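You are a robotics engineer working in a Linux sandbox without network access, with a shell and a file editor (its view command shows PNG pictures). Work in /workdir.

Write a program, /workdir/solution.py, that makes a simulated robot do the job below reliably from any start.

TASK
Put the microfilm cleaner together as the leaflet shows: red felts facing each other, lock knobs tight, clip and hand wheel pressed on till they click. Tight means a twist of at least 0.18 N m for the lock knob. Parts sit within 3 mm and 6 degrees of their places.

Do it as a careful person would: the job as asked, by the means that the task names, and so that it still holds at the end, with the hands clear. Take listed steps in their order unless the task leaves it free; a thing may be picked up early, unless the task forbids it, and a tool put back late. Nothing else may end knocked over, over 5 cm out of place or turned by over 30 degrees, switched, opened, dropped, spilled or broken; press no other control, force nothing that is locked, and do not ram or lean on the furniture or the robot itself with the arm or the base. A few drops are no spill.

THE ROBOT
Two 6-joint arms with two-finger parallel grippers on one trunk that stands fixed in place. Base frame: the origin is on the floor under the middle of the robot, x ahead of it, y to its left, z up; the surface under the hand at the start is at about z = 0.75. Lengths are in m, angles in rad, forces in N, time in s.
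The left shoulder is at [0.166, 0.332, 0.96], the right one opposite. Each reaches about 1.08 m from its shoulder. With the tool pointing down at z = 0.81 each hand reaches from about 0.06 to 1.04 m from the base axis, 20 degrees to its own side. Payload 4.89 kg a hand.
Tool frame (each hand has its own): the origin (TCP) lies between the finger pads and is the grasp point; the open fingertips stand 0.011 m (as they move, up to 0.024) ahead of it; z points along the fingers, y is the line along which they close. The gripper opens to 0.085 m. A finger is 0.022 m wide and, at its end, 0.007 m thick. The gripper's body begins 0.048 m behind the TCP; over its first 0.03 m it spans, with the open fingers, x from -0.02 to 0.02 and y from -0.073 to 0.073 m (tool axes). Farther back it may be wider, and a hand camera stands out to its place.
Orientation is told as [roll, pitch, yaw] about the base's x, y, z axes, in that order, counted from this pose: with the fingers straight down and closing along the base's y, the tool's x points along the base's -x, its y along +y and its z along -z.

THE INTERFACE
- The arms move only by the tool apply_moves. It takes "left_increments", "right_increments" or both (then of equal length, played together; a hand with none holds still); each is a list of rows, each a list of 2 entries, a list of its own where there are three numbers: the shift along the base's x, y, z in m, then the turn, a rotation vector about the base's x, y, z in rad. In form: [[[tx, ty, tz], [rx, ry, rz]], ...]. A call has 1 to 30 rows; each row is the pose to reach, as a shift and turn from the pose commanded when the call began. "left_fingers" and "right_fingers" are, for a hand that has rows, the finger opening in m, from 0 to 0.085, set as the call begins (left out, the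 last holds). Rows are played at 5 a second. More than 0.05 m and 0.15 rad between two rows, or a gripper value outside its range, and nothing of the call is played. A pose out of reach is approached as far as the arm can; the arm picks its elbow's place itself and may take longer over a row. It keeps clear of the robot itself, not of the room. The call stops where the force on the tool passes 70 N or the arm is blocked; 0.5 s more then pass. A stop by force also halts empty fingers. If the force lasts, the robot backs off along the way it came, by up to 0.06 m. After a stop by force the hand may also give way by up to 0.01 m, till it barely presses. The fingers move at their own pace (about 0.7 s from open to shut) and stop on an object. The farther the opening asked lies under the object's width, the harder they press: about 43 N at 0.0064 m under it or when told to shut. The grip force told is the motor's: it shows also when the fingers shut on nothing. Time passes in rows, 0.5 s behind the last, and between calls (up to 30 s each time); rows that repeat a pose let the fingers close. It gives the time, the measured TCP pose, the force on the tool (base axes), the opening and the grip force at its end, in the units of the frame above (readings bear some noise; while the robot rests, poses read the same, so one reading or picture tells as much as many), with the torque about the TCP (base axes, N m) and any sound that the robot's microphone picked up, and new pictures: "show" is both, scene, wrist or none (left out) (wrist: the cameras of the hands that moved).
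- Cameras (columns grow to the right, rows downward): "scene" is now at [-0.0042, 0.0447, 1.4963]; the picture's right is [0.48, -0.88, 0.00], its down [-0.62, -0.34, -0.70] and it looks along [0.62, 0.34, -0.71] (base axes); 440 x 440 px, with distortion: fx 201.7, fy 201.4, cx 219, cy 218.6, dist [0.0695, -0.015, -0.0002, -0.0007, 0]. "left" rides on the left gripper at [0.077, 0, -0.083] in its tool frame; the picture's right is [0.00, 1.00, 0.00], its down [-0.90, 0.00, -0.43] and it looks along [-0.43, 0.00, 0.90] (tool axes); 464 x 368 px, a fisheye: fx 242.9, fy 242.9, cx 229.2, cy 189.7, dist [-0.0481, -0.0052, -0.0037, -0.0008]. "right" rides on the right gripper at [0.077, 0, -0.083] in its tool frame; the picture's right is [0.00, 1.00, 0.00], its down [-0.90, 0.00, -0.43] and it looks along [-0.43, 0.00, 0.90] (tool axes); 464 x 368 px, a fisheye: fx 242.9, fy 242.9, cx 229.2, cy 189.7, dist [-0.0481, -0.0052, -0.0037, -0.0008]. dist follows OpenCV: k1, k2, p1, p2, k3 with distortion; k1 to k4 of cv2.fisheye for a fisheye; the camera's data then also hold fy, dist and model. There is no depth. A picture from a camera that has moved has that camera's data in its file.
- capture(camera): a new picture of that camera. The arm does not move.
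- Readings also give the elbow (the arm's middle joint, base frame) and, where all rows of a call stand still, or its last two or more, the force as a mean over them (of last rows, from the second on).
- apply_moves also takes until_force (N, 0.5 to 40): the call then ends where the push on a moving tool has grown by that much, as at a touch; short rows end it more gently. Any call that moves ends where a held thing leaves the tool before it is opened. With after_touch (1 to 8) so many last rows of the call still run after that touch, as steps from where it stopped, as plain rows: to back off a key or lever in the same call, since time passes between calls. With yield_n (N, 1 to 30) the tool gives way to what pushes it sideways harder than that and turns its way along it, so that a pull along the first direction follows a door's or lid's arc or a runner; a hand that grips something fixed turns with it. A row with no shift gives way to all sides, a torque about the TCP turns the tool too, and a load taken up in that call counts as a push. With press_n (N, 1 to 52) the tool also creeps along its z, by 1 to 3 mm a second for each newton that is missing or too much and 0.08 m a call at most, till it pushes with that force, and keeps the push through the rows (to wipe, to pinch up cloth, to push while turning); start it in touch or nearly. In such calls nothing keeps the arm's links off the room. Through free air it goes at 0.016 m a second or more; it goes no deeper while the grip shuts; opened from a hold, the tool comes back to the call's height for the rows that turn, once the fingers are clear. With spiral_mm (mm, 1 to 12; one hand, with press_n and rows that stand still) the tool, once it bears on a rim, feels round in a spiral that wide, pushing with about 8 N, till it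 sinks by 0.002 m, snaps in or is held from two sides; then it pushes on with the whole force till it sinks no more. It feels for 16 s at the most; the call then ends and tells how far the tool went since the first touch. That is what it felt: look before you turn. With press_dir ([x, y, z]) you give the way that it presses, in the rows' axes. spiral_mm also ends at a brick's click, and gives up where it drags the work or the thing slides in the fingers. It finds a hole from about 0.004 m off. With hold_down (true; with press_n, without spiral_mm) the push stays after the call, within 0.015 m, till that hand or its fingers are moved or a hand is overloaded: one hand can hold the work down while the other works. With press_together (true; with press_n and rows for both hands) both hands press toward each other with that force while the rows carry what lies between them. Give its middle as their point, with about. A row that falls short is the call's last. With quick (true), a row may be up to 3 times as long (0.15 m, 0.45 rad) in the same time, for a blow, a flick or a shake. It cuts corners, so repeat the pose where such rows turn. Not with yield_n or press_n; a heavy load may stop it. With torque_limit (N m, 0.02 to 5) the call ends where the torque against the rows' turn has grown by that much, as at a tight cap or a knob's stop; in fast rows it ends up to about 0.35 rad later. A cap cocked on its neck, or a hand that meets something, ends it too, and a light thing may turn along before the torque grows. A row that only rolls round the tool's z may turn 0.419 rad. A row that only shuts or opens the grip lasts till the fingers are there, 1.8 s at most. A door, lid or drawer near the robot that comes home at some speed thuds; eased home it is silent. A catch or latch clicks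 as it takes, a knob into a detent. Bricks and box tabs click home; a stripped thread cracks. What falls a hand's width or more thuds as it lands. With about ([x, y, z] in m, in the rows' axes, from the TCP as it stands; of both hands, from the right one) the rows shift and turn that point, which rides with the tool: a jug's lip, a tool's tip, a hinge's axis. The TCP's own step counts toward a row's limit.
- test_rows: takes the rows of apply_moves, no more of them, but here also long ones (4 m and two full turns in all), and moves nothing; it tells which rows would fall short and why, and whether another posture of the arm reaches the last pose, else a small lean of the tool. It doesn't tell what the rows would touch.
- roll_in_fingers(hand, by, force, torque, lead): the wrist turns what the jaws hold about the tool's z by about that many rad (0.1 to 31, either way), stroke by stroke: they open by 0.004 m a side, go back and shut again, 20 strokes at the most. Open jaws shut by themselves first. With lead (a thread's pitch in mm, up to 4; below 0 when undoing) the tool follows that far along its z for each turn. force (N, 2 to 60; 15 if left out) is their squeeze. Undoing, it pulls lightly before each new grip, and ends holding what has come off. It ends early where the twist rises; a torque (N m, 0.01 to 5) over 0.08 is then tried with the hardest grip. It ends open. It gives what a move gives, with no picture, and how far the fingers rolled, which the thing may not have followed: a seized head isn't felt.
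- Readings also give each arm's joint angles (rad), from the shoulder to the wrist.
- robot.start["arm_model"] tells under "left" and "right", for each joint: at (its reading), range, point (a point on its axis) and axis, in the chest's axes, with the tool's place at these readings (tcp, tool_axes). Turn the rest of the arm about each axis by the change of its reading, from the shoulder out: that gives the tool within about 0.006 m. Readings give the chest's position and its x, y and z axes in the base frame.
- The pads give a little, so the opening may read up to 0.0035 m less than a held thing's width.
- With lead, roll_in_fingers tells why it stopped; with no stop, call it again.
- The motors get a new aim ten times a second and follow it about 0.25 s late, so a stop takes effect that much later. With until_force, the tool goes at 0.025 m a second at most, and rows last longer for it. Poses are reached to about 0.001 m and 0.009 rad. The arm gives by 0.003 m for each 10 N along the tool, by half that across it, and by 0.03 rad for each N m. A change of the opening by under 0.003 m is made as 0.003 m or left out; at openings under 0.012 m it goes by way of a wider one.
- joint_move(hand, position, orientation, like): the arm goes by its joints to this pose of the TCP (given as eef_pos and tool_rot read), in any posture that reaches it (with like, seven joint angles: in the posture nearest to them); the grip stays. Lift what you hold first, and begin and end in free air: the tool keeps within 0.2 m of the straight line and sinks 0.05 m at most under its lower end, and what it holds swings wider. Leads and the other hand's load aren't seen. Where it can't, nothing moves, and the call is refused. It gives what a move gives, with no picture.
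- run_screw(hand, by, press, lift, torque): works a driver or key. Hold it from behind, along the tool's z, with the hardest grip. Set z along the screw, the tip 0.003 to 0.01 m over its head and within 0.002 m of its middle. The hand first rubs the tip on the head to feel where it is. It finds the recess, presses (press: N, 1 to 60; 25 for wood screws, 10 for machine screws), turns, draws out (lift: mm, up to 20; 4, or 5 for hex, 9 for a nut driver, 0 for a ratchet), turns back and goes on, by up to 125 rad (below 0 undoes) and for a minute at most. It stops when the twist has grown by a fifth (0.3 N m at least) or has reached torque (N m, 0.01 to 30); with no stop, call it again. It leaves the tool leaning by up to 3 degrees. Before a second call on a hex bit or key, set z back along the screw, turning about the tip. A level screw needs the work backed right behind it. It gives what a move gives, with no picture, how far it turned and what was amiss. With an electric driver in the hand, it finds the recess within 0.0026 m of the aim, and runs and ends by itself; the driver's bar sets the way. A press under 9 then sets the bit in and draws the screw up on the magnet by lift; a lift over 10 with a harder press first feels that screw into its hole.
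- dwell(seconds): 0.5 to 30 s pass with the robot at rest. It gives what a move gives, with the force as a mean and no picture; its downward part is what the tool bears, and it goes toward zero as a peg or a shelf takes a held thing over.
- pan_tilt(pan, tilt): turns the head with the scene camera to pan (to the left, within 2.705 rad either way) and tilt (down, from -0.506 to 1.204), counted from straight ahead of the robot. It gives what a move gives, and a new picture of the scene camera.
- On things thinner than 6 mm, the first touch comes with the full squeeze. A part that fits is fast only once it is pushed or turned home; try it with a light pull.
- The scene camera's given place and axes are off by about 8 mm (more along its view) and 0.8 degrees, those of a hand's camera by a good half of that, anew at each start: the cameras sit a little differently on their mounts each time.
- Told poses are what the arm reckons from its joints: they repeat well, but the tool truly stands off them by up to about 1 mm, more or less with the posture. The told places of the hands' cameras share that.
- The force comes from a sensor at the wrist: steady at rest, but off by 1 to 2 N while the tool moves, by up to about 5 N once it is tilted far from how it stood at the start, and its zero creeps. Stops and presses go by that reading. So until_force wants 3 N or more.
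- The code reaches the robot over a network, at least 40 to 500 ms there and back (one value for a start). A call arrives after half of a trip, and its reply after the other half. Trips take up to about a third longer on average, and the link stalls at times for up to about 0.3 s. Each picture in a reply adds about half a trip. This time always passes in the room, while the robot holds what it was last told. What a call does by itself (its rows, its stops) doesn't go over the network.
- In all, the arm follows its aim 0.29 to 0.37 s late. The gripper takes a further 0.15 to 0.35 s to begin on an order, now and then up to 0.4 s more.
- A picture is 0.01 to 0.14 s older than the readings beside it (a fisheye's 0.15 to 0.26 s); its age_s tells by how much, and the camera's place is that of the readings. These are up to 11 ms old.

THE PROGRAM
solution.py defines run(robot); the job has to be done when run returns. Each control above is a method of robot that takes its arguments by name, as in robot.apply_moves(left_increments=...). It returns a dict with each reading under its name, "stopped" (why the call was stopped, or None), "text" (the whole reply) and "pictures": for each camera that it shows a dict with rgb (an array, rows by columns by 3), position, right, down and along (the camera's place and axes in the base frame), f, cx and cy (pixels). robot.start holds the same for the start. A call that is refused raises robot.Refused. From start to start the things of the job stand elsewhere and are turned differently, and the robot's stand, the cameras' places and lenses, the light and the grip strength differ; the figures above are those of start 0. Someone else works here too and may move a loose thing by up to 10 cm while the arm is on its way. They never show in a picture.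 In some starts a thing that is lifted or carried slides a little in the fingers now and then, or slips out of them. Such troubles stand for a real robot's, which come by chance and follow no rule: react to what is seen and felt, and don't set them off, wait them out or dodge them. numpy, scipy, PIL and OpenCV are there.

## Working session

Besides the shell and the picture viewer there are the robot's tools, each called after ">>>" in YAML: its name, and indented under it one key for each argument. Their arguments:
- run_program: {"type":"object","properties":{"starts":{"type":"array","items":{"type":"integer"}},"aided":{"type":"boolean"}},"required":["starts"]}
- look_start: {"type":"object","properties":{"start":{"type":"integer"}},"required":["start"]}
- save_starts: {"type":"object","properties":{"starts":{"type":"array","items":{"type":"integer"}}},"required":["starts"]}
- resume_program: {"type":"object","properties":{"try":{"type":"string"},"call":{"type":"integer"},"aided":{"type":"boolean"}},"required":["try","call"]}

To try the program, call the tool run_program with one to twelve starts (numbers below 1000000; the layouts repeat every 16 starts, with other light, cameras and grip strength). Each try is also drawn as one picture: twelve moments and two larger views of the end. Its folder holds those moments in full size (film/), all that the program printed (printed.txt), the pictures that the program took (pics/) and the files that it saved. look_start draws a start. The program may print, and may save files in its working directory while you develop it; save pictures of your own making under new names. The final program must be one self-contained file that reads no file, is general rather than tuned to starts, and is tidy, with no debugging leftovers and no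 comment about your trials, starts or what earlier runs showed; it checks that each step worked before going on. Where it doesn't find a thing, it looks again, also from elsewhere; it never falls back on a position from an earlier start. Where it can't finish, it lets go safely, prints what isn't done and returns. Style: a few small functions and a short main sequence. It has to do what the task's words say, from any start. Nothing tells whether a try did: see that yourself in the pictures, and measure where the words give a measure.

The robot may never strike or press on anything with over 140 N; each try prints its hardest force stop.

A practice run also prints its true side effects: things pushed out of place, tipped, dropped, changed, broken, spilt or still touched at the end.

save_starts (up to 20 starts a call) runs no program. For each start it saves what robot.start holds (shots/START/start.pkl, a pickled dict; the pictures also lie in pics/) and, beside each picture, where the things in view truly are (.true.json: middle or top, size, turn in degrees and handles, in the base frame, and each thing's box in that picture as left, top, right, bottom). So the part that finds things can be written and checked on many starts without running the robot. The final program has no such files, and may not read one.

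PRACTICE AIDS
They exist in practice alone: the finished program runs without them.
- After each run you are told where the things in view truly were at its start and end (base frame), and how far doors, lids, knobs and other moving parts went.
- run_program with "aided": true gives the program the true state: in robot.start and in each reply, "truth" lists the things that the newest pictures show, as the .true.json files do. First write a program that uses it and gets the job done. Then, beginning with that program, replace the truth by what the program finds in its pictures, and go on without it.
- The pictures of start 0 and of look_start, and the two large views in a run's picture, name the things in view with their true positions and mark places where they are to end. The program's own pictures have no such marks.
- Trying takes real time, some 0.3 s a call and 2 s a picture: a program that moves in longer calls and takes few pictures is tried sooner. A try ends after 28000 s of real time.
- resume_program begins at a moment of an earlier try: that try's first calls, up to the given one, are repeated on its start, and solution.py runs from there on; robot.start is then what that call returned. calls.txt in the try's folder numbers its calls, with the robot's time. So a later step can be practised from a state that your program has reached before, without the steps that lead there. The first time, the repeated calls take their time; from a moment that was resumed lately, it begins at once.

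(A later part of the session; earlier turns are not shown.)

View /tmp/a.png

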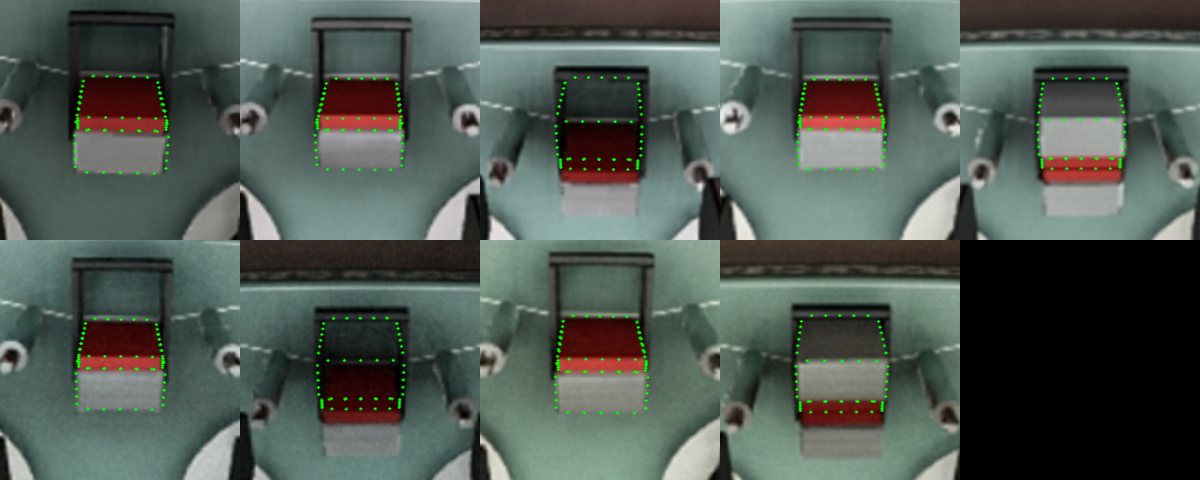

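```bash
cd /workdir && wc -l src/*.py && cat src/a_model.py src/b_arm.py src/c_view.py
```

```text
  212 src/a_model.py
  185 src/b_arm.py
   63 src/c_view.py
  127 src/d_deck.py
   74 src/e_fit.py
  192 src/f_find.py
  106 src/g_look.py
  170 src/h_take.py
  141 src/i_steps.py
   47 src/j_main.py
 1317 total
"""Puts the microfilm cleaner together with the left arm, in the order of the leaflet.

Poses are 4 x 4 matrices in the base frame. The hand's frame sits at the TCP, with z up the
fingers, y along their closing line and the camera on the -x side. A part's frame sits in the
middle of its foot. The deck's frame sits in the middle of its top, x towards the leaflet.
"""
from collections import Counter, namedtuple
from contextlib import suppress
from functools import lru_cache
from itertools import islice, product

import cv2
import numpy as np
from scipy.ndimage import gaussian_filter1d
from scipy.optimize import least_squares
from scipy.spatial.transform import Rotation

MM = 0.001
PI = np.pi
TABLE_Z = 0.75
DECK_HEIGHT = 0.03
THREAD_PITCH = 1 * MM
TIGHT = 0.27        # N m: the twist of 0.18 that is asked for, with a margin
MOST_TRIES = 10     # for one step


class Trouble(Exception):
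    """A step did not work."""


# ---------------------------------------------------------------- geometry

def pose(x=0.0, y=0.0, z=0.0, yaw=0.0, pitch=0.0, roll=0.0):
    """A pose, or an array of poses if the arguments are arrays."""
    values = np.stack(np.broadcast_arrays(x, y, z, roll, pitch, yaw), -1)
    T = np.zeros(values.shape[:-1] + (4, 4))
    T[..., :3, :3] = Rotation.from_euler('xyz', values[..., 3:]).as_matrix()
    T[..., :3, 3], T[..., 3, 3] = values[..., :3], 1
    return T


def apply(T, points):
    return np.asarray(points) @ T[:3, :3].T + T[:3, 3]


def inverse(T):
    return np.linalg.inv(T)


def raised(T, dz):
    return pose(z=dz) @ T


def turned(T, axis, angle):
    """T turned about the plumb line through another pose."""
    centre = pose(*axis[:3, 3])
    return centre @ pose(yaw=angle) @ inverse(centre) @ T


def wrap(angle):
    return (angle + PI) % (2 * PI) - PI


def yaw_of(T):
    return np.arctan2(T[1, 0] - T[0, 1], T[0, 0] + T[1, 1])


def tilt_of(T):
    return np.arccos(np.clip(T[2, 2], -1, 1))


def apart(A, B):
    return np.linalg.norm(A[:3, 3] - B[:3, 3])


def unit(v):
    return v / (np.linalg.norm(v, axis=-1, keepdims=True) + 1e-12)


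def grid(xs, ys, zs=(0.0,)):
    return np.stack(np.meshgrid(xs, ys, zs, indexing='ij'), -1).reshape(-1, 3)


Solid = namedtuple('Solid', 'round centre half colour')


def box(dx, dy, z0, z1, colour=None, x=0.0, y=0.0):
    """An upright box, given in mm."""
    return Solid(False, np.array([x, y, (z0 + z1) / 2]) * MM, np.array([dx, dy, z1 - z0]) * MM / 2, colour)


def disc(d, z0, z1, colour=None, x=0.0, y=0.0):
    """An upright cylinder, given in mm."""
    return box(d, d, z0, z1, colour, x, y)._replace(round=True)


def distance(solids, points):
    """Signed distance from points to the nearest of the solids."""
    nearest = np.inf
    for s in solids:
        q = np.abs(points - s.centre)
        if s.round:
            q = np.stack([np.hypot(q[..., 0], q[..., 1]), q[..., 2]], -1) - s.half[1:]
        else:
            q = q - s.half
        nearest = np.minimum(nearest, np.linalg.norm(np.maximum(q, 0), axis=-1) + np.minimum(q.max(-1), 0))
    return nearest


def outline(s, end, n):
    """The polygon of a solid's foot (end -1) or top (end 1)."""
    a = np.arange(n) * 2 * PI / n
    ring = np.c_[np.cos(a), np.sin(a)]
    return s.centre + s.half * np.c_[ring if s.round else ring / np.abs(ring).max(1, keepdims=True), np.full(n, end)]


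def rim(s, z, n):
    """Points round a solid's side at height z, clear of its corners, with their outward normals."""
    if s.round:
        a = (np.arange(n) + 0.5) * 2 * PI / n
        normal = np.c_[np.cos(a), np.sin(a), 0 * a]
        points = normal * s.half
    else:
        normal = np.repeat([[1, 0, 0], [0, 1, 0], [-1, 0, 0], [0, -1, 0]], n // 4, 0).astype(float)
        along = np.tile(np.linspace(-0.75, 0.75, n // 4), 4)[:, None] * np.cross([0, 0, 1], normal)
        points = (normal + along) * s.half
    return points + [s.centre[0], s.centre[1], z], normal


# ---------------------------------------------------------------- the kit

# grip_z: the TCP's height over the foot in a grip; symmetry: how many turns about its axis leave
# the part as it was (0: any); reversible: whether it is the same upside down
Kind = namedtuple('Kind', 'solids holes grip_z symmetry reversible')
KINDS = {
    'film platter': Kind([disc(25.2, 3, 38, 'grey'), disc(22.6, 38, 39, 'grey'), disc(100.6, 0, 3, 'grey')],
                         [box(8.3, 8.3, 0, 39)], 37 * MM, 4, False),
    'film roll': Kind([disc(57, 0.5, 34.5, 'dark'), disc(33, 0, 35, 'grey')], [disc(25.6, 0, 35)], 35 * MM, 0, True),
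    'empty core': Kind([disc(50, 0, 35, 'yellow')], [disc(25.6, 0, 35)], 35 * MM, 0, True),
    'lock knob': Kind([disc(32, 0.5, 15.3, 'brass'), disc(26.2, 0, 18.5, 'brass')], [disc(7, 0, 9)], 28 * MM, 0, False),
    'felt pad block': Kind([box(15.6, 30.2, 0, 40.3, 'grey', x=-2.2), box(4.4, 28.3, 0.6, 40, 'red', x=7.8)],
                           [], 46 * MM, 1, True),
    'pad clip': Kind([box(96, 28, 0, 12, 'orange')],
                     [disc(6.5, 0, 12, x=37), disc(6.5, 0, 12, x=-37)], 27 * MM, 2, True),
    'dust roller': Kind([disc(34, 0, 39, 'blue')], [disc(8.4, 0, 39)], 38 * MM, 0, True),
    'guide roller': Kind([disc(24, 40, 41, 'grey'), disc(20, 1.5, 40, 'grey'), disc(24.4, 0.5, 1.5, 'grey')],
                         [disc(6.2, 0.5, 41)], 40 * MM, 0, True),
    'hand wheel': Kind([disc(50.4, 1.8, 16.6, 'red'), disc(45, 0, 19.8, 'red'), disc(8.5, 19.8, 40, 'dark', x=16)],
                       [], 27 * MM, 1, False),
}

DECK = [box(180, 320, -30, 0), box(50, 39, 0, 8, x=-54, y=5),
        disc(11, 0, 47.5, x=33, y=85), disc(11, 0, 47.5, x=33, y=-85),
        disc(11, 0, 50, x=-54, y=42), disc(11, 0, 50, x=-54, y=-32),
        disc(7.5, 0, 39, x=-54, y=110), disc(5.5, 0, 39, x=-54, y=-70), disc(7, 0, 18, x=-54, y=-126)]
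FILM_PATH = np.array([[26.4, 113.9], [-53.9, 129.2], [-68.1, 123], [-73, 110.1], [-54, 25], [-54, -15],
                      [-67, -70], [-59.9, -81.9], [20, -107.6]]) * MM

# The leaflet is a tent card; its frame lies in the sloping face, x up from the middle of its foot.
LEAFLET_SLOPE = pose(pitch=-np.radians(63))
LEAFLET = [box(297, 420, -300, 0, x=148.5)]
DIVIDER = [box(1000, 3000, -30, 1000, x=500)]

# seat: the part's place in the deck's frame; entry: how far above that it meets its pin or slot;
# rest: how far above it the part stops till it is screwed or pressed home
Step = namedtuple('Step', 'words name seat entry rest')


def make_step(words, name, x, y, z, top, yaw=0, rest=0):
    return Step(words, name, pose(x * MM, y * MM, z * MM, np.radians(yaw)), (top - z) * MM, rest * MM)


STEPS = [
    make_step('feed platter', 'film platter', 33, 85, 3, 47.5),
    make_step('take-up platter', 'film platter', 33, -85, 3, 47.5),
    make_step('film roll', 'film roll', 33, 85, 6, 47.5),
    make_step('empty core', 'empty core', 33, -85, 6, 47.5),
    make_step('feed lock knob', 'lock knob', 33, 85, 42, 47.5, rest=5.5),
    make_step('take-up lock knob', 'lock knob', 33, -85, 42, 47.5, rest=5.5),
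    make_step('far felt', 'felt pad block', -43.6, 5, 0, 8, yaw=180),
    make_step('near felt', 'felt pad block', -64.4, 5, 0, 8),
    make_step('pad clip', 'pad clip', -54, 5, 41, 50, yaw=90, rest=2),
    make_step('dust roller', 'dust roller', -54, 110, 3, 39),
    make_step('guide roller', 'guide roller', -54, -70, 3, 39),
    make_step('hand wheel', 'hand wheel', -54, -126, 3, 18, yaw=-90, rest=2),
]


class Part:
    """One part of the kit, where it was last seen, and how well it showed there."""

    def __init__(self, name, T, score=1.0):
        self.name, self.kind, self.T, self.score = name, KINDS[name], T, score
        self.hull = np.vstack([outline(s, end, 16) for s in self.kind.solids for end in (-1, 1)])
        self.height = self.hull[:, 2].max()
        self.radius = np.hypot(self.hull[:, 0], self.hull[:, 1]).max()
        self.views = []     # the pictures that its pose rests on
        self.grasp = self.width = self.step = None

    def middle(self):
        return apply(self.T, [0, 0, self.height / 2])

    def flipped(self, T):
        return T @ pose(z=self.height, roll=PI)

    def resting(self, T, level=TABLE_Z):
        """T raised or lowered till the part's lowest point lies at this level."""
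        return raised(T, level - apply(T, self.hull)[:, 2].min())

    def overlaps(self, other):
        return min(distance(a.kind.solids, apply(inverse(a.T) @ b.T, np.vstack([b.hull, b.hull.mean(0)]))).min()
                   for a, b in ((self, other), (other, self))) < 0


# ---------------------------------------------------------------- the arm

ROLL_LIMIT = 2.8     # of the last joint
STRETCH = 0.803      # of upper arm and forearm together, short of a straight elbow
BERTH = 0.013        # kept round hand and load in free air
PAD = 0.015          # from the TCP down to where the pads take a part
OPEN = 0.085
CAMERA = np.array([-0.077, 0.0, 0.083])


def tip_depth(opening):
    """How far the fingertips stand below the TCP."""
    return np.sqrt(0.05715 ** 2 - (opening / 2 - 0.005) ** 2) - 0.0321


@lru_cache(None)
def hand_balls(opening):
    """Rows of x, y, z, radius that fill the hand, in its own frame."""
    w, tip = opening / 2 / MM, -tip_depth(opening) / MM
    half = [(x, w + 3.5, tip + 3.5, 3.5) for x in (-7.5, 0, 7.5)]
    half += [(x, w + 6.5, tip + z, 6.5) for x in (-4.5, 4.5) for z in (13, 23, 33)]
    half += [(0, w + 13, tip + 52, 15), (0, (w + 68) / 2, tip + 65, 20), (0, 50, 66, 20), (0, 35, 85, 25)]
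    body = [(0, 0, 75, 28), (0, 0, 110, 42), (0, 0, 150, 42), (0, 0, 190, 46), (0, 0, 242, 60),
            (-50, 0, 100, 26), (-76, 0, 96, 28), (34, 0, 112, 20)]
    return np.array(half + [(x, -y, z, r) for x, y, z, r in half] + body) * MM


class Hand:
    """The left arm with its gripper and camera."""

    def __init__(self, robot):
        self.robot, self.reply = robot, robot.start
        self.base = np.add(robot.start['chest position'], robot.start['arm_model']['left']['point'][0])
        self.aim = self.measured()
        self.mount = np.zeros(6)
        self.heard = ''

    def measured(self):
        roll, pitch, yaw = self.reply['left_tool_rot']
        return pose(*self.reply['left_eef_pos'], yaw, pitch, roll)

    def opening(self):
        return self.reply['left_opening']

    def heading(self, T):
        """The direction of the arm's plane when the hand is at T."""
        x, y = (apply(T, [0, 0, 0.242]) - self.base)[:2]
        return np.arctan2(y, x) + np.arcsin(min(1, 0.134 / np.hypot(x, y)))

    def roll(self, T):
        """The angle of the last joint when the hand is at T."""
        heading = self.heading(T)
        return np.arctan2(*np.array([-np.sin(heading), np.cos(heading)]) @ T[:2, :2])

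    def balls(self, T, opening):
        """Rows of x, y, z, radius that fill wrist, forearm and hand at T; the first is the wrist's first joint."""
        heading, roll, hand = self.heading(T), self.roll(T), hand_balls(opening)
        second = apply(T, [-0.1 * np.cos(roll), 0.1 * np.sin(roll), 0.242])
        first = second + 0.127 * np.array([-np.sin(heading), np.cos(heading), 0])
        forearm = first - 0.08 * unit(first - self.base)
        arm = [[*first, 0.062], [*(first + second) / 2, 0.05], [*second, 0.062], [*forearm, 0.055]]
        return np.vstack([arm, np.c_[apply(T, hand[:, :3]), hand[:, 3]]])

    def between(self, A, B, step=0.04, turn=0.135):
        """Poses from A to B, turning the way round that the last joint allows."""
        yaws = [self.heading(T) + self.roll(T) for T in (A, B)]
        leans = [Rotation.from_matrix((T @ pose(yaw=-yaw))[:3, :3]).as_rotvec() for T, yaw in zip((A, B), yaws)]
        angle = np.linalg.norm(leans[1] - leans[0]) + abs(yaws[1] - yaws[0])
        t = np.linspace(0, 1, int(max(apart(A, B) / step, angle / turn)) + 2)[1:]
        poses = pose(*(A[:3, 3] + np.outer(t, (B - A)[:3, 3])).T, yaws[0] + t * (yaws[1] - yaws[0]))
        poses[:, :3, :3] = Rotation.from_rotvec(leans[0] + np.outer(t, leans[1] - leans[0])).as_matrix() @ poses[:, :3, :3]
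        return list(poses)

    def play(self, poses, opening=None, **options):
        """Moves through the poses; tells whether the move was stopped."""
        if opening is not None:
            options['left_fingers'] = float(min(opening, OPEN))
        for i in range(0, len(poses), 30):
            rows = [[(T - self.aim)[:3, 3].tolist(),
                     Rotation.from_matrix(T[:3, :3] @ self.aim[:3, :3].T).as_rotvec().tolist()]
                    for T in poses[i:i + 30]]
            self.reply = self.robot.apply_moves(left_increments=rows, **options)
            self.heard += str(self.reply.get('heard') or '')
            self.aim = self.measured() if self.reply['stopped'] or 'press_n' in options else poses[i:i + 30][-1]
            if self.reply['stopped']:
                return True
        return False

    def move(self, T, opening=None, step=0.04, turn=0.135, **options):
        return self.play(self.between(self.aim, T, step, turn), opening, **options)

    def feel(self, T, force=6):
        """Moves gently to T; tells whether something stopped the hand."""
        return self.move(T, step=0.004, until_force=force)

    def follow(self, corners, opening=None):
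        """Moves through free air from corner to corner."""
        poses = [self.aim]
        for T in corners:
            if not np.allclose(T, poses[-1], atol=1e-4):
                poses += self.between(poses[-1], T, 0.045, 0.14)
        if self.play(poses[1:] + poses[-1:], opening):
            raise Trouble(f'the arm was {self.reply["stopped"]}')

    def grip(self, opening):
        self.play([self.aim], opening)
        return self.opening()

    def look(self):
        picture = self.robot.capture(camera='left')['pictures']['left']
        return View(picture, self.mount, self.measured(), self.opening())


class Bench:
    """What is known to stand on the table, and the hand's way among it."""

    def __init__(self, hand):
        self.hand = hand
        self.deck = self.leaflet = self.divider = self.gains = None
        self.loose, self.fitted = [], []
        self.target = None      # the part that is being worked on
        self.load = None        # that part while the fingers carry it

    def gaps(self, balls, without=None):
        """The room round each ball; leaflet and divider are given a wider berth than the kit."""
        things = [(self.leaflet, LEAFLET, 0.006), (self.divider, DIVIDER, 0.006), (self.deck, DECK, 0)]
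        things += [(p.T, p.kind.solids, 0) for p in self.loose + self.fitted if p not in (without, self.load)]
        gaps = [distance(solids, apply(inverse(T), balls[..., :3])) - berth for T, solids, berth in things]
        return np.min(gaps, 0) - balls[..., 3]

    def swept(self, poses, opening):
        """For each pose, the balls that fill the arm and its load."""
        hull = apply(inverse(self.load.grasp), self.load.hull) if self.load else np.zeros((0, 3))
        return np.array([np.vstack([self.hand.balls(T, opening), np.c_[apply(T, hull), 0 * hull[:, 0]]]) for T in poses])

    def clearance(self, balls, without=None):
        """The least room of each set of balls, to the end of the arm's reach too; a little is enough over the table."""
        span = np.linalg.norm(balls[..., 0, :3] - self.hand.base, axis=-1)
        table = 4 * ((balls[..., 2] - balls[..., 3]).min(-1) - TABLE_Z - MM)
        return np.min([self.gaps(balls, without).min(-1), table, 2 * (STRETCH - span), span - 0.2], 0)

    def room(self, poses, opening, without=None):
        """The least room that the arm has at these poses."""
        turn = ROLL_LIMIT - max(abs(self.hand.roll(T)) for T in poses)
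        return min(turn, self.clearance(self.swept(poses, opening), without).min())

    def above(self, T, opening):
        """The lowest pose straight over T from which the hand can move off sideways."""
        poses = [raised(T, dz) for dz in np.arange(0.01, 0.12, 0.005)]
        balls = self.swept(poses, opening)
        room = self.clearance(balls).clip(max=BERTH)
        room[(balls[..., 2] - balls[..., 3]).min(1) < TABLE_Z + 0.05] = -1
        return poses[np.argmax(room > room.max() - MM)]

    def route(self, goal, back, opening, berth):
        """A way to the goal, drawn back towards the robot so far, that rises only where it must."""
        start, hand = self.hand.aim, self.hand
        corners = [start] + [pose(*-back * self.deck[:3, 0]) @ T for T in (start, goal)] * (back > 0) + [goal]
        poses = np.array([start] + [T for A, B in zip(corners, corners[1:]) for T in hand.between(A, B, 0.022)])
        places = poses[:, :3, 3].copy()
        if self.load:
            poses[:, 2, 3] = places[:, 2].min()
        rises = np.arange(0, 0.16, 0.008)
        room = self.clearance(self.swept(poses, opening) + rises[:, None, None, None] * [0, 0, 1, 0]).clip(max=berth)
        need = rises[np.argmax(room > room.max(0) - MM, 0)] + poses[:, 2, 3]
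        need[[0, -1]] = places[[0, -1], 2]
        way = np.cumsum(np.r_[0, np.linalg.norm(np.diff(places, axis=0), axis=1).clip(0.01)])
        poses[:, 2, 3] = (need - np.abs(way[:, None] - way)).max(1)
        room = min(BERTH, self.room(poses[1:], opening))
        return list(poses), room, poses[:, 2, 3].max() + back / 5 - 30 * room

    def travel(self, goal, opening=None):
        """Takes the hand to the goal by a clear way."""
        width = max(self.hand.opening(), opening or 0)
        routes = []
        for berth, back in product((BERTH, BERTH / 2), (0, 0.08, 0.16, 0.26)):
            routes.append(self.route(goal, back, width, berth))
            poses, room, _ = min(routes, key=lambda route: route[2])
            if room > berth - MM and max(T[2, 3] for T in poses) < max(goal[2, 3], self.hand.aim[2, 3]) + 0.03:
                break
        if room < min(0, self.room([self.hand.aim], width)):
            raise Trouble('there is no clear way for the hand')
        self.hand.follow(poses[::1 if self.load else 2] + [goal], opening)


# ---------------------------------------------------------------- pictures

class View:
    """A picture of the hand's fisheye camera; mount corrects the camera's told place and axes."""

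    def __init__(self, picture, mount, hand, opening):
        self.rgb = picture['rgb'].astype(np.float32)
        self.focal = np.array([picture['f'], picture['fy']])
        self.centre = np.array([picture['cx'], picture['cy']])
        self.bend = np.r_[np.asarray(picture['dist'])[::-1], 1]
        u, _, v = np.linalg.svd(np.array([picture['right'], picture['down'], picture['along']]).T)
        self.told = np.array(picture['position']), u @ v
        self.hand = hand
        self.clear = self.remount(mount).open_view(opening)

    def remount(self, mount):
        place, axes = self.told
        self.place, self.axes = place + axes @ mount[:3], axes @ Rotation.from_rotvec(mount[3:]).as_matrix()
        return self

    def project(self, points):
        q = (points - self.place) @ self.axes
        side = np.hypot(q[..., :1], q[..., 1:2]) + 1e-12
        angle = np.arctan2(side, q[..., 2:]).clip(0, 1.3)
        return q[..., :2] * (angle * np.polyval(self.bend, angle ** 2) / side) * self.focal + self.centre

    def paint(self, mask, T, solids, value=0):
        """Fills the mask where the solids show."""
        for s in solids:
            low, high = (self.project(apply(T, outline(s, end, 48))).round().astype(np.int32) for end in (-1, 1))
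            for polygon in (low, high, *np.stack([low, high, np.roll(high, 1, 0), np.roll(low, 1, 0)], 1)):
                cv2.fillPoly(mask, [polygon], value)

    def open_view(self, opening):
        """One at the pixels that show the room, zero at the rim and where the hand itself shows."""
        w, tip = opening / 2 / MM, -tip_depth(opening) / MM
        hand = [box(56, 50, 60, 80)]
        for side in (-1, 1):
            hand += [box(23, 9, tip - 1, tip + 38, y=side * (w + 3.7)),
                     box(24, 14, tip + 20, tip + 40, y=side * (w + 12)),
                     box(40, 34, tip + 44, 80, y=side * (w + 10)),
                     box(26, 50 - w / 2, tip + 55, 85, y=side * (w / 4 + 50))]
        mask = np.zeros(self.rgb.shape[:2], np.float32)
        cv2.circle(mask, self.centre.astype(int).tolist(), int(0.92 * self.focal[0]), 1, -1)
        self.paint(mask, self.hand, hand)
        return np.pad(mask[3:-3, 3:-3], 3)

    def blocked(self, points):
        return sample(self.clear, self.project(points)) < 0.99


def sample(image, pixels):
    """The image's values at these pixels; zero outside it."""
    flat = pixels.reshape(-1, 2).astype(np.float32)
    rows = np.resize(flat, (len(flat) // 1024 + 1, 1024, 2))
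    values = cv2.remap(image, rows, None, cv2.INTER_LINEAR)
    return values.reshape(-1, *image.shape[2:])[:len(flat)].reshape(pixels.shape[:-1] + image.shape[2:])


def blur(image, width):
    return cv2.GaussianBlur(image, (0, 0), width)
```

```bash
cd /workdir && cat src/d_deck.py src/e_fit.py src/f_find.py
```

```text
# ---------------------------------------------------------------- finding the deck

def spot_deck(view):
    """The deck's rough pose (up to a half turn) from its teal top, and how well it shows."""
    cell = 0.005
    spots = grid(0.1 + cell * np.arange(220), -0.6 + cell * np.arange(360), [TABLE_Z + DECK_HEIGHT])
    r, g, b = sample(blur(view.rgb, 1), view.project(spots)).T
    teal = (g + b - 2 * r) / (r + g + b + 30)
    vote = (np.clip(teal / 0.08, -1, 1) * (r + g + b > 90)).astype(np.float32).reshape(220, 360)
    offsets = grid(*[np.arange(-44, 45) * cell] * 2).reshape(89, 89, 3)
    best = (0, None)
    for yaw in np.radians(np.arange(-90, 90, 3)):
        edge = distance(DECK[:1], apply(pose(z=-0.015, yaw=-yaw), offsets))
        kernel = ((edge < 0) - 1.0 * ((edge >= 0) & (edge < 0.025))) / (edge < 0).sum()
        score = cv2.filter2D(vote, -1, kernel.astype(np.float32), borderType=cv2.BORDER_CONSTANT)
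        if score.max() > best[0]:
            best = score.max(), pose(*spots[score.argmax()], yaw)
    return best


def path_points():
    """Points along the film path that is printed on the deck, with its direction there."""
    points, along = [], []
    for a, b in zip(FILM_PATH, FILM_PATH[1:]):
        length = np.linalg.norm(b - a)
        for s in np.arange(3 * MM, length - 2 * MM, 3 * MM):
            points.append([*a + (b - a) * s / length, 0])
            along.append([*(b - a) / length, 0])
    return np.array(points), np.array(along)


def best_match(view, image, points, weights, poses, reach, step):
    """The score and the pose, shifted on a level grid, at which the points gather most from the image."""
    shifts = grid(*[np.arange(-reach, reach + step / 2, step)] * 2)[:, None]
    scores = np.array([sample(image, view.project(apply(T, points) + shifts)) @ weights for T in poses])
    i, j = np.unravel_index(scores.argmax(), scores.shape)
    return scores[i, j], pose(*shifts[j, 0]) @ poses[i]


def path_match(view, poses):
    """The deck pose near one of these at which the printed path lies on thin bright lines."""
    lines = cv2.morphologyEx(blur(view.rgb[..., 0], 0.7), cv2.MORPH_TOPHAT, np.ones((5, 5)))
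    points = path_points()[0][::2]
    return best_match(view, lines.clip(0, 25), points, np.ones(len(points)), poses, 20 * MM, MM)[1]


def profiles(view, image, points, along, reach):
    """Picture values across a line at its points: pixels, normals, offsets and the values."""
    pixels = view.project(points)
    tangent = unit(view.project(points + 0.1 * MM * along) - pixels)
    normal = tangent[:, ::-1] * [1, -1]
    offsets = np.arange(-reach, reach + 0.1, 0.25)
    spots = (pixels[:, None, None] + normal[:, None, None] * offsets[:, None, None]
             + tangent[:, None, None] * np.array([[-1], [0], [1]]))
    return pixels, normal, offsets, sample(image, spots).mean(2)


def peaks(response, offsets):
    """Place and height of each row's highest peak; the height is zero if it lies at an end."""
    at = response.argmax(1)
    i = at.clip(1, len(offsets) - 2)
    a, b, c = (response[np.arange(len(i)), i + k] for k in (-1, 0, 1))
    return offsets[i] + 0.125 * ((c - a) / (2 * b - a - c + 1e-9)).clip(-1, 1), b * (at == i)


def path_marks(view, deck, reach):
    """Where the printed path shows in the picture: points of the deck, their pixels and normals."""
    points, along = path_points()
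    pixels, normal, offsets, values = profiles(view, view.rgb[..., 0], apply(deck, points),
                                               along @ deck[:3, :3].T, reach + 2.5)
    values = gaussian_filter1d(values, 2.5, axis=1)
    left, middle, right = values[:, :-20], values[:, 10:-10], values[:, 20:]
    shift, height = peaks(middle - (left + right) / 2, offsets[10:-10])
    good = (height > 6) & ((middle - np.maximum(left, right)).max(1) > 0.7 * height)
    return points[good], (pixels + normal * shift[:, None])[good], normal[good]


def calibrate(views, deck):
    """Fits the camera's mount and the deck's pose to the printed path in all views."""
    guesses = [path_match(view, [deck]) for view in views]
    x = np.zeros(10)

    def misses(x):
        T = deck @ pose(*x[6:])
        return np.concatenate([((view.remount(x[:6]).project(apply(T, points)) - pixels) * normal).sum(1)
                               for view, (points, pixels, normal) in zip(views, marks)] + [x[:6] * 20, x[8:9] * 2000])

    for reach in (4, 3, 2, 1.5):
        marks = [path_marks(view, T, reach) for view, T in zip(views, guesses)]
        x = least_squares(misses, x, loss='soft_l1', f_scale=0.15, x_scale=MM).x
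        left = np.abs(misses(x))
        guesses = [deck @ pose(*x[6:])] * len(views)
    return x[:6], guesses[0], (left < 0.4).sum() / (len(views) * len(path_points()[0]))


def find_leaflet(view, deck):
    """The pose of the leaflet's sloping face, from its bright outline."""
    foot, side = np.linspace(-0.2, 0.2, 21), np.linspace(0.01, 0.15, 10)
    border = np.vstack([grid([0], foot), grid(side, [-0.21]), grid(side, [0.21])])
    inward = np.repeat([(1, 0, 0), (0, 1, 0), (0, -1, 0)], [len(foot), len(side), len(side)], 0)
    weights, T = np.repeat([1, -1], len(border)), deck @ pose(0.13, 0, -DECK_HEIGHT) @ LEAFLET_SLOPE
    for reach, step, turn in ((0.08, 5 * MM, 0.03), (0.005, MM, 0.006)):
        points = np.vstack([border + inward * (step + MM), border - inward * (step + MM)])
        poses = [turned(T, T, k * turn) for k in range(-5, 6)]
        T = best_match(view, np.log(view.rgb[..., 1] + 20), points, weights, poses, reach, step)[1]
    return T


def find_divider(views, deck):
    """The pose of the wall behind the deck, from where the brown table top ends."""
    depths = np.arange(0.3, 0.6, 2 * MM)
    spots = apply(deck, grid(depths, np.r_[-0.55:-0.26:0.01, 0.26:0.55:0.01], [-DECK_HEIGHT]))
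    drop = 0
    for view in views:
        r, g, _ = sample(view.rgb, view.project(spots)).T
        brown = np.where(view.blocked(spots), np.nan, np.clip((r - g) / (r + g + 20), 0, 0.15)).reshape(len(depths), -1)
        drop = drop + np.nansum(brown[:-4] - brown[4:], 1)
    return deck @ pose(depths[np.argmax(drop) + 2])


def colour_cast(view, deck):
    """The gains that give the table round the deck its usual brown."""
    spots = apply(deck, grid(np.arange(-0.2, 0.1, 0.01), np.r_[-0.35:-0.2:0.01, 0.2:0.35:0.01], [-DECK_HEIGHT]))
    gains = np.array([85, 64, 55]) / np.median(sample(view.rgb, view.project(spots[~view.blocked(spots)])), 0)
    return (gains / np.sqrt(gains[1])).astype(np.float32)


# ---------------------------------------------------------------- measuring a part

def edge_points(view, kind, T):
    """Points on the edges that a part at T shows the camera, and their directions, in its own frame."""
    eye, up = apply(inverse(T), view.place), np.array([0, 0, 1.0])
    points, along = [], []
    for s, end in product(kind.solids + kind.holes, (-1, 1)):
        p, normal = rim(s, s.centre[2] + end * s.half[2], 48 if s.half[0] > 0.01 else 20)
        side, cap = ((eye - p) * normal).sum(1) > 0, end * (eye[2] - p[:, 2]) > 0
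        shown = cap if s.colour is None or s.half[2] < 0.6 * MM else (side != cap) | (cap & (s.half[2] > 4 * MM))
        points.append(p[shown])
        along.append(np.cross(up, normal[shown]))
    for s in kind.solids:
        x, y = (eye - s.centre)[:2]
        if s.round:
            a = np.arctan2(y, x) + np.array([-1, 1]) * np.arccos(min(1, s.half[0] / np.hypot(x, y)))
            corners = np.c_[np.cos(a), np.sin(a)][:2 * (np.hypot(x, y) > 2 * s.half[0])]
        else:
            corners = [c for c in product((-1, 1), repeat=2) if np.any(np.multiply(c, (x, y)) > s.half[:2])]
        for corner, z in product(corners, np.linspace(-0.7, 0.7, int(s.half[2] / (3 * MM)))):
            points.append([s.centre + s.half * [*corner, z]])
            along.append([up])
    points, along = np.vstack(points), np.vstack(along)
    sight = points + np.arange(1, 60, 2)[:, None, None] * MM * unit(eye - points)
    seen = (distance(kind.solids, sight).min(0) > -0.3 * MM) & ~view.blocked(apply(T, points))
    return points[seen], along[seen]


def edge_marks(view, kind, T, reach):
    """The picture's edges next to the part's: points of the part, their pixels, normals and weights."""
    points, along = edge_points(view, kind, T)
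    pixels, normal, offsets, values = profiles(view, np.sqrt(view.rgb + 10), apply(T, points),
                                               along @ T[:3, :3].T, reach + 2)
    slope = np.linalg.norm(gaussian_filter1d(values, 2.5, axis=1, order=1), axis=2)[:, 4:-4] * 4
    shift, height = peaks(slope / (1 + (offsets[4:-4] / (2 * reach + 2)) ** 2), offsets[4:-4])
    return points, pixels + normal * shift[:, None], normal, np.clip(height / 0.6 - 0.4, 0, 1)


def fit(part, views, spread, axes=np.eye(4), reaches=(4, 4, 2.5, 2.5, 1.5, 1.5)):
    """The part's pose that best lays its edges on the pictures', and the share of them that match.

    spread says how far it may be off in x, y, z, yaw, pitch and roll, counted in the given axes.
    """
    pivot = axes.copy()
    pivot[:3, 3] = part.middle()
    local, x = inverse(pivot) @ part.T, np.zeros(6)

    def placed(x):
        return pivot @ pose(*x * spread) @ local

    def misses(x):
        T = placed(x)
        return np.concatenate([((view.project(apply(T, points)) - pixels) * normal).sum(1)
                               for view, (points, pixels, normal, _) in zip(views, marks)])

    for reach in reaches:
        marks = [edge_marks(view, part.kind, placed(x), reach) for view in views]
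        weight = np.concatenate([m[3] for m in marks])
        if len(weight) < 10:
            return part.T, 0.0
        miss, change = misses(x), np.zeros(6)
        slopes = np.stack([misses(x + d) - miss for d in np.eye(6) * 0.01], 1) / 0.01
        for _ in range(4):
            w = weight / (1 + ((miss + slopes @ change) / (0.35 * reach)) ** 2)
            change = -np.linalg.solve(slopes.T * w @ slopes + np.eye(6), slopes.T @ (w * miss) + x)
        x = x + change
    return placed(x), float(np.mean((np.abs(misses(x)) < 1) & (weight > 0.2)))


ON_TABLE = np.array([0.01, 0.01, 0.0003, 0.3, 0, 0])
FREE = np.array([0.01, 0.01, 0.01, 0.3, 0.3, 0.3])
IN_HAND = np.array([0.002, 0.0005, 0.004, 0.1, 0.1, 0.005])


# ---------------------------------------------------------------- finding parts

# each material in shade and in light, and how far its tint may stray from that line
COLOURS = {
    'table': ((52, 37, 31), (112, 90, 80), 0.035), 'deck': ((70, 92, 86), (150, 172, 164), 0.04),
    'grey': ((66, 63, 58), (245, 246, 248), 0.05), 'dark': ((26, 24, 24), (24, 9, 5), 0.12),
    'yellow': ((123, 92, 16), (245, 237, 155), 0.08), 'brass': ((105, 89, 57), (240, 232, 200), 0.045),
    'orange': ((150, 80, 30), (252, 195, 129), 0.09), 'red': ((90, 12, 10), (201, 140, 138), 0.09),
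    'blue': ((8, 32, 80), (135, 182, 237), 0.14),
}
LARGEST_FIRST = ['film platter', 'hand wheel', 'empty core', 'pad clip', 'dust roller', 'lock knob', 'film roll',
                 'felt pad block', 'guide roller']


def tint(rgb):
    return np.log(np.float32(rgb) + 8) @ np.float32([[1, 0, 0.067], [-1, 1, 0.067], [0, -1, 0.067]])


def colour_votes(rgb):
    """For each pixel and material, from -1 (it is another) to 1 (it is this one)."""
    tints, costs = tint(blur(rgb, 0.7)), []
    for shade, light, width in COLOURS.values():
        offset, line = tints - tint(shade), tint(light) - tint(shade)
        offset -= (offset @ line / (line @ line)).clip(0, 1)[..., None] * line
        costs.append(1.25 * np.log1p((offset ** 2).sum(-1) / width ** 2) + np.log(width))
    best, second = np.sort(costs, 0)[:2]
    floors = np.array([-0.1 if name == 'dark' else -1 for name in COLOURS])[:, None, None]
    return (np.where(costs == best, second, best) - costs).clip(floors, 1).astype(np.float32)


def evidence(bench, view, deck=DECK, known=()):
    """The view's colour votes, wiped off the table, on these solids of the deck and on known parts."""
    mask, width = np.zeros_like(view.clear), (inverse(bench.deck) @ bench.divider)[0, 3] / MM + 400
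    view.paint(mask, bench.divider, [box(width, 1360, -31, -30, x=-width / 2)], 1)
    view.paint(mask, bench.leaflet, [box(297, 420, -1, 0, x=148.5)])
    view.paint(mask, bench.leaflet @ inverse(LEAFLET_SLOPE), [box(220, 420, -1, 0, x=110)])
    view.paint(mask, bench.deck, deck)
    for part in [*bench.fitted, *known]:
        view.paint(mask, part.T, part.kind.solids)
    return colour_votes(view.rgb * bench.gains) * cv2.erode(mask, np.ones((5, 5))) * view.clear


@lru_cache(None)
def surface(name):
    """Points spread over a part's outside: their places, normals, areas and materials.

    What lies off its middle, and so tells which way it faces, counts threefold.
    """
    kind, rows = KINDS[name], []
    for s in kind.solids:
        (a, b, c), colour = s.half * (1.7 if s.centre[0] > 5 * MM else 1), list(COLOURS).index(s.colour)
        counts = np.clip(s.half / (2.5 * MM), [4, 4, 1], [10, 10, 5]).round()
        xs, ys, zs = ((np.arange(n) + 0.5) / n * 2 - 1 for n in counts)
        rows += [(s.centre + s.half * [x, y, end], [0, 0, end], 4 * a * b / len(xs) / len(ys), colour)
                 for x, y, end in product(xs, ys, (-1, 1)) if not s.round or np.hypot(x, y) < 0.97]
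        rows += [(p, normal, (PI * a / 4 if s.round else abs(normal @ [b, a, 0])) * c / len(zs), colour)
                 for z in zs for p, normal in zip(*rim(s, s.centre[2] + z * s.half[2], 16))]
    points, normals, areas, colours = (np.array(column) for column in zip(*rows))
    outside = (distance(kind.solids, points + normals * 0.3 * MM) > 0) & (distance(kind.holes, points) > 0.1 * MM)
    return points[outside], normals[outside], areas[outside], colours[outside]


def colour_score(name, poses, views, votes):
    """For each pose, the area of the part that shows in its own colours less the area that does not."""
    points, normals, areas, colours = surface(name)
    axes = poses[:, :3, :3].transpose(0, 2, 1)
    points, normals, score = points @ axes + poses[:, None, :3, 3], normals @ axes, 0
    for view, vote in zip(views, votes):
        facing = (normals * unit(view.place - points)).sum(-1).clip(0) * areas
        pixels = view.project(points).round().astype(int).clip(0, np.array(vote.shape[:0:-1]) - 1)
        score = score + (facing * vote[colours, pixels[..., 1], pixels[..., 0]]).sum(1) / len(views)
    return score


def hot_spots(bench, part, views, votes, heights):
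    """The places where most of the part's colours show in all the views, the clearest first."""
    spots = apply(bench.deck, grid(np.arange(-0.4, 0.4, 0.006), np.arange(-0.68, 0.68, 0.006), heights - DECK_HEIGHT))
    spots = spots[unit(views[0].place - spots)[:, 2] > 0.65]
    colours, size = np.unique(surface(part.name)[3]), min(part.radius, 0.025)
    heat = np.mean([sample(blur(vote[colours].max(0).clip(0), 120 * size / (view.place[2] - TABLE_Z)),
                           view.project(spots)) for view, vote in zip(views, votes)], 0)
    for _ in range(5):
        if heat.max() > 0.15:
            spot = spots[heat.argmax()]
            heat[np.linalg.norm((spots - spot)[:, :2], axis=1) < part.radius + 0.02] = 0
            yield spot


def attitudes(kind, tumbled):
    """Ways in which a part may stand, or with tumbled also lie."""
    spins = np.arange(0, 2 * PI / kind.symmetry, PI / 4) if kind.symmetry else [0]
    tips = np.arange(1, 4 if kind.reversible else 7) * PI / 6 if tumbled else []
    return np.array([pose(yaw=spin + turn) for spin in spins for turn in (0, PI / 8)]
                    + [pose(yaw=turn, pitch=tip) @ pose(yaw=spin)
                       for tip, spin, turn in product(tips, spins, np.arange(0, 2 * PI, PI / 6))])


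def place_by_colour(part, spot, views, votes, tumbled):
    """The pose near the spot in which the part's colours fit best, and its score."""
    chance, to_foot = np.random.default_rng(0), pose(z=-part.height / 2)
    steps = np.linspace(-1, 1, 3 if tumbled else 5) * max(0.6 * part.radius, 0.012)
    poses = (pose(*(spot + grid(steps, steps)).T)[:, None] @ attitudes(part.kind, tumbled)).reshape(-1, 4, 4)
    spread = np.array([6 * MM, 6 * MM, 6 * MM * tumbled, 0.3, 0.25 * tumbled, 0.25 * tumbled])
    for scale in np.geomspace(1, 0.15, 10 if tumbled else 4):
        scores = colour_score(part.name, poses @ to_foot, views, votes)
        order = np.argsort(-scores)[:40 if tumbled else 8]
        best, nudges = poses[order], chance.normal(size=(12 * len(order), 6)) * spread * scale
        poses = np.vstack([best, pose(*nudges[:, :3].T) @ best.repeat(12, 0) @ pose(0, 0, 0, *nudges[:, 3:].T)])
    return best[0] @ to_foot, scores.max()


def place_by_edges(part, T, view):
    """The pose level with T and near it at which the part's edges lie on the picture's."""
    slope = np.hypot(*np.gradient(blur(np.sqrt(view.rgb + 10), 1), axis=(0, 1))).max(2)
    points = edge_points(view, part.kind, T)[0]
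    return best_match(view, slope * view.clear, points, np.ones(len(points)), [T], min(part.radius, 0.03), 2 * MM)[1]


def in_sight(part, view):
    return view.blocked(apply(part.T, part.hull)).mean() < 0.25


def sightings(bench, name, views, votes, tumbled=False):
    """The parts of this name that the views show; the votes that a clear one accounts for are wiped."""
    model, whole = Part(name, np.eye(4)), surface(name)[2].sum()
    heights = np.arange(0.012, 0.08, 0.014) if tumbled else np.array([model.height / 2])
    for spot in hot_spots(bench, model, views, votes, heights):
        T, area = place_by_colour(model, spot, views, votes, tumbled)
        if area < whole * (0.012 if name == 'film roll' else 0.06):
            continue
        starts = [S @ pose(yaw=turn) for S in (T, place_by_edges(model, T, views[0]))
                  for turn in ((0, 0.5, 1) if name == 'film platter' else (0,))]
        T, match = max((fit(Part(name, T), views, FREE if tumbled else ON_TABLE) for T in starts), key=lambda f: f[1])
        part = Part(name, T, match ** 4 * max(area, 0.1 * whole) / np.linalg.norm(views[0].place - T[:3, 3]) ** 3)
        part.views = list(views)
        for view, vote in zip(views, votes) if match > 0.62 else ():
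            mask = np.ones_like(view.clear)
            view.paint(mask, T, part.kind.solids)
            vote *= cv2.erode(mask, np.ones((3, 3)))
        if match > 0.5 and any(in_sight(part, view) for view in views):
            yield part


def gone(part, view, votes):
    return (in_sight(part, view) and colour_score(part.name, part.T[None], [view], votes) < 0
            and fit(part, [view], ON_TABLE)[1] < 0.4)


def observe(bench, view):
    """Brings the list of loose parts up to date with the view; returns those that it shows afresh."""
    votes = [evidence(bench, view)]
    bench.loose = [part for part in bench.loose if not gone(part, view, votes)]
    for name in LARGEST_FIRST:
        for part in sightings(bench, name, [view], votes):
            rivals = [other for other in bench.loose if other.overlaps(part)]
            if all(other.score < part.score for other in rivals):
                bench.loose = [other for other in bench.loose if other not in rivals] + [part]
    return [part for part in bench.loose if view in part.views]


def settle(part, spot):
    """Tidies the measured pose of a part that may have fallen from the spot."""
    T = part.T
    if part.kind.reversible and (T[2, 2] if abs(T[2, 2]) > 0.5 else T[:2, 2] @ (part.middle() - spot)[:2]) < 0:
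        T = part.flipped(T)
    if tilt_of(T) < 0.1:
        T = pose(*T[:3, 3], yaw_of(T))
    elif not part.kind.symmetry:
        T = T @ pose(yaw=np.arctan2(T[2, 1], T[2, 0]))
    for level in (TABLE_Z, TABLE_Z + DECK_HEIGHT):
        if apart(T, part.resting(T, level)) < 2.5 * MM:
            T = part.resting(T, level)
    part.T = T


def observe_closely(bench, name, views, spot):
    """The parts of this name that several views of a spot show, however they lie."""
    sure = []
    for part in bench.loose:
        T, match = fit(part, views, ON_TABLE)
        if match > 0.65 and sum(in_sight(part, view) for view in views) > 1:
            part.T, part.views = T, list(views)
            sure.append(part)
    votes, fallen = [evidence(bench, view, DECK[1:], sure) for view in views], []
    for part in sorted(sightings(bench, name, views, votes, tumbled=True), key=lambda part: -part.score):
        if all(np.linalg.norm(part.middle() - other.middle()) > 0.018 for other in sure + fallen):
            settle(part, spot)
            fallen.append(part)
    bench.loose = [part for part in bench.loose if part in sure or not any(map(part.overlaps, fallen))] + fallen
    return [part for part in sure + fallen if part.name == name]
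```

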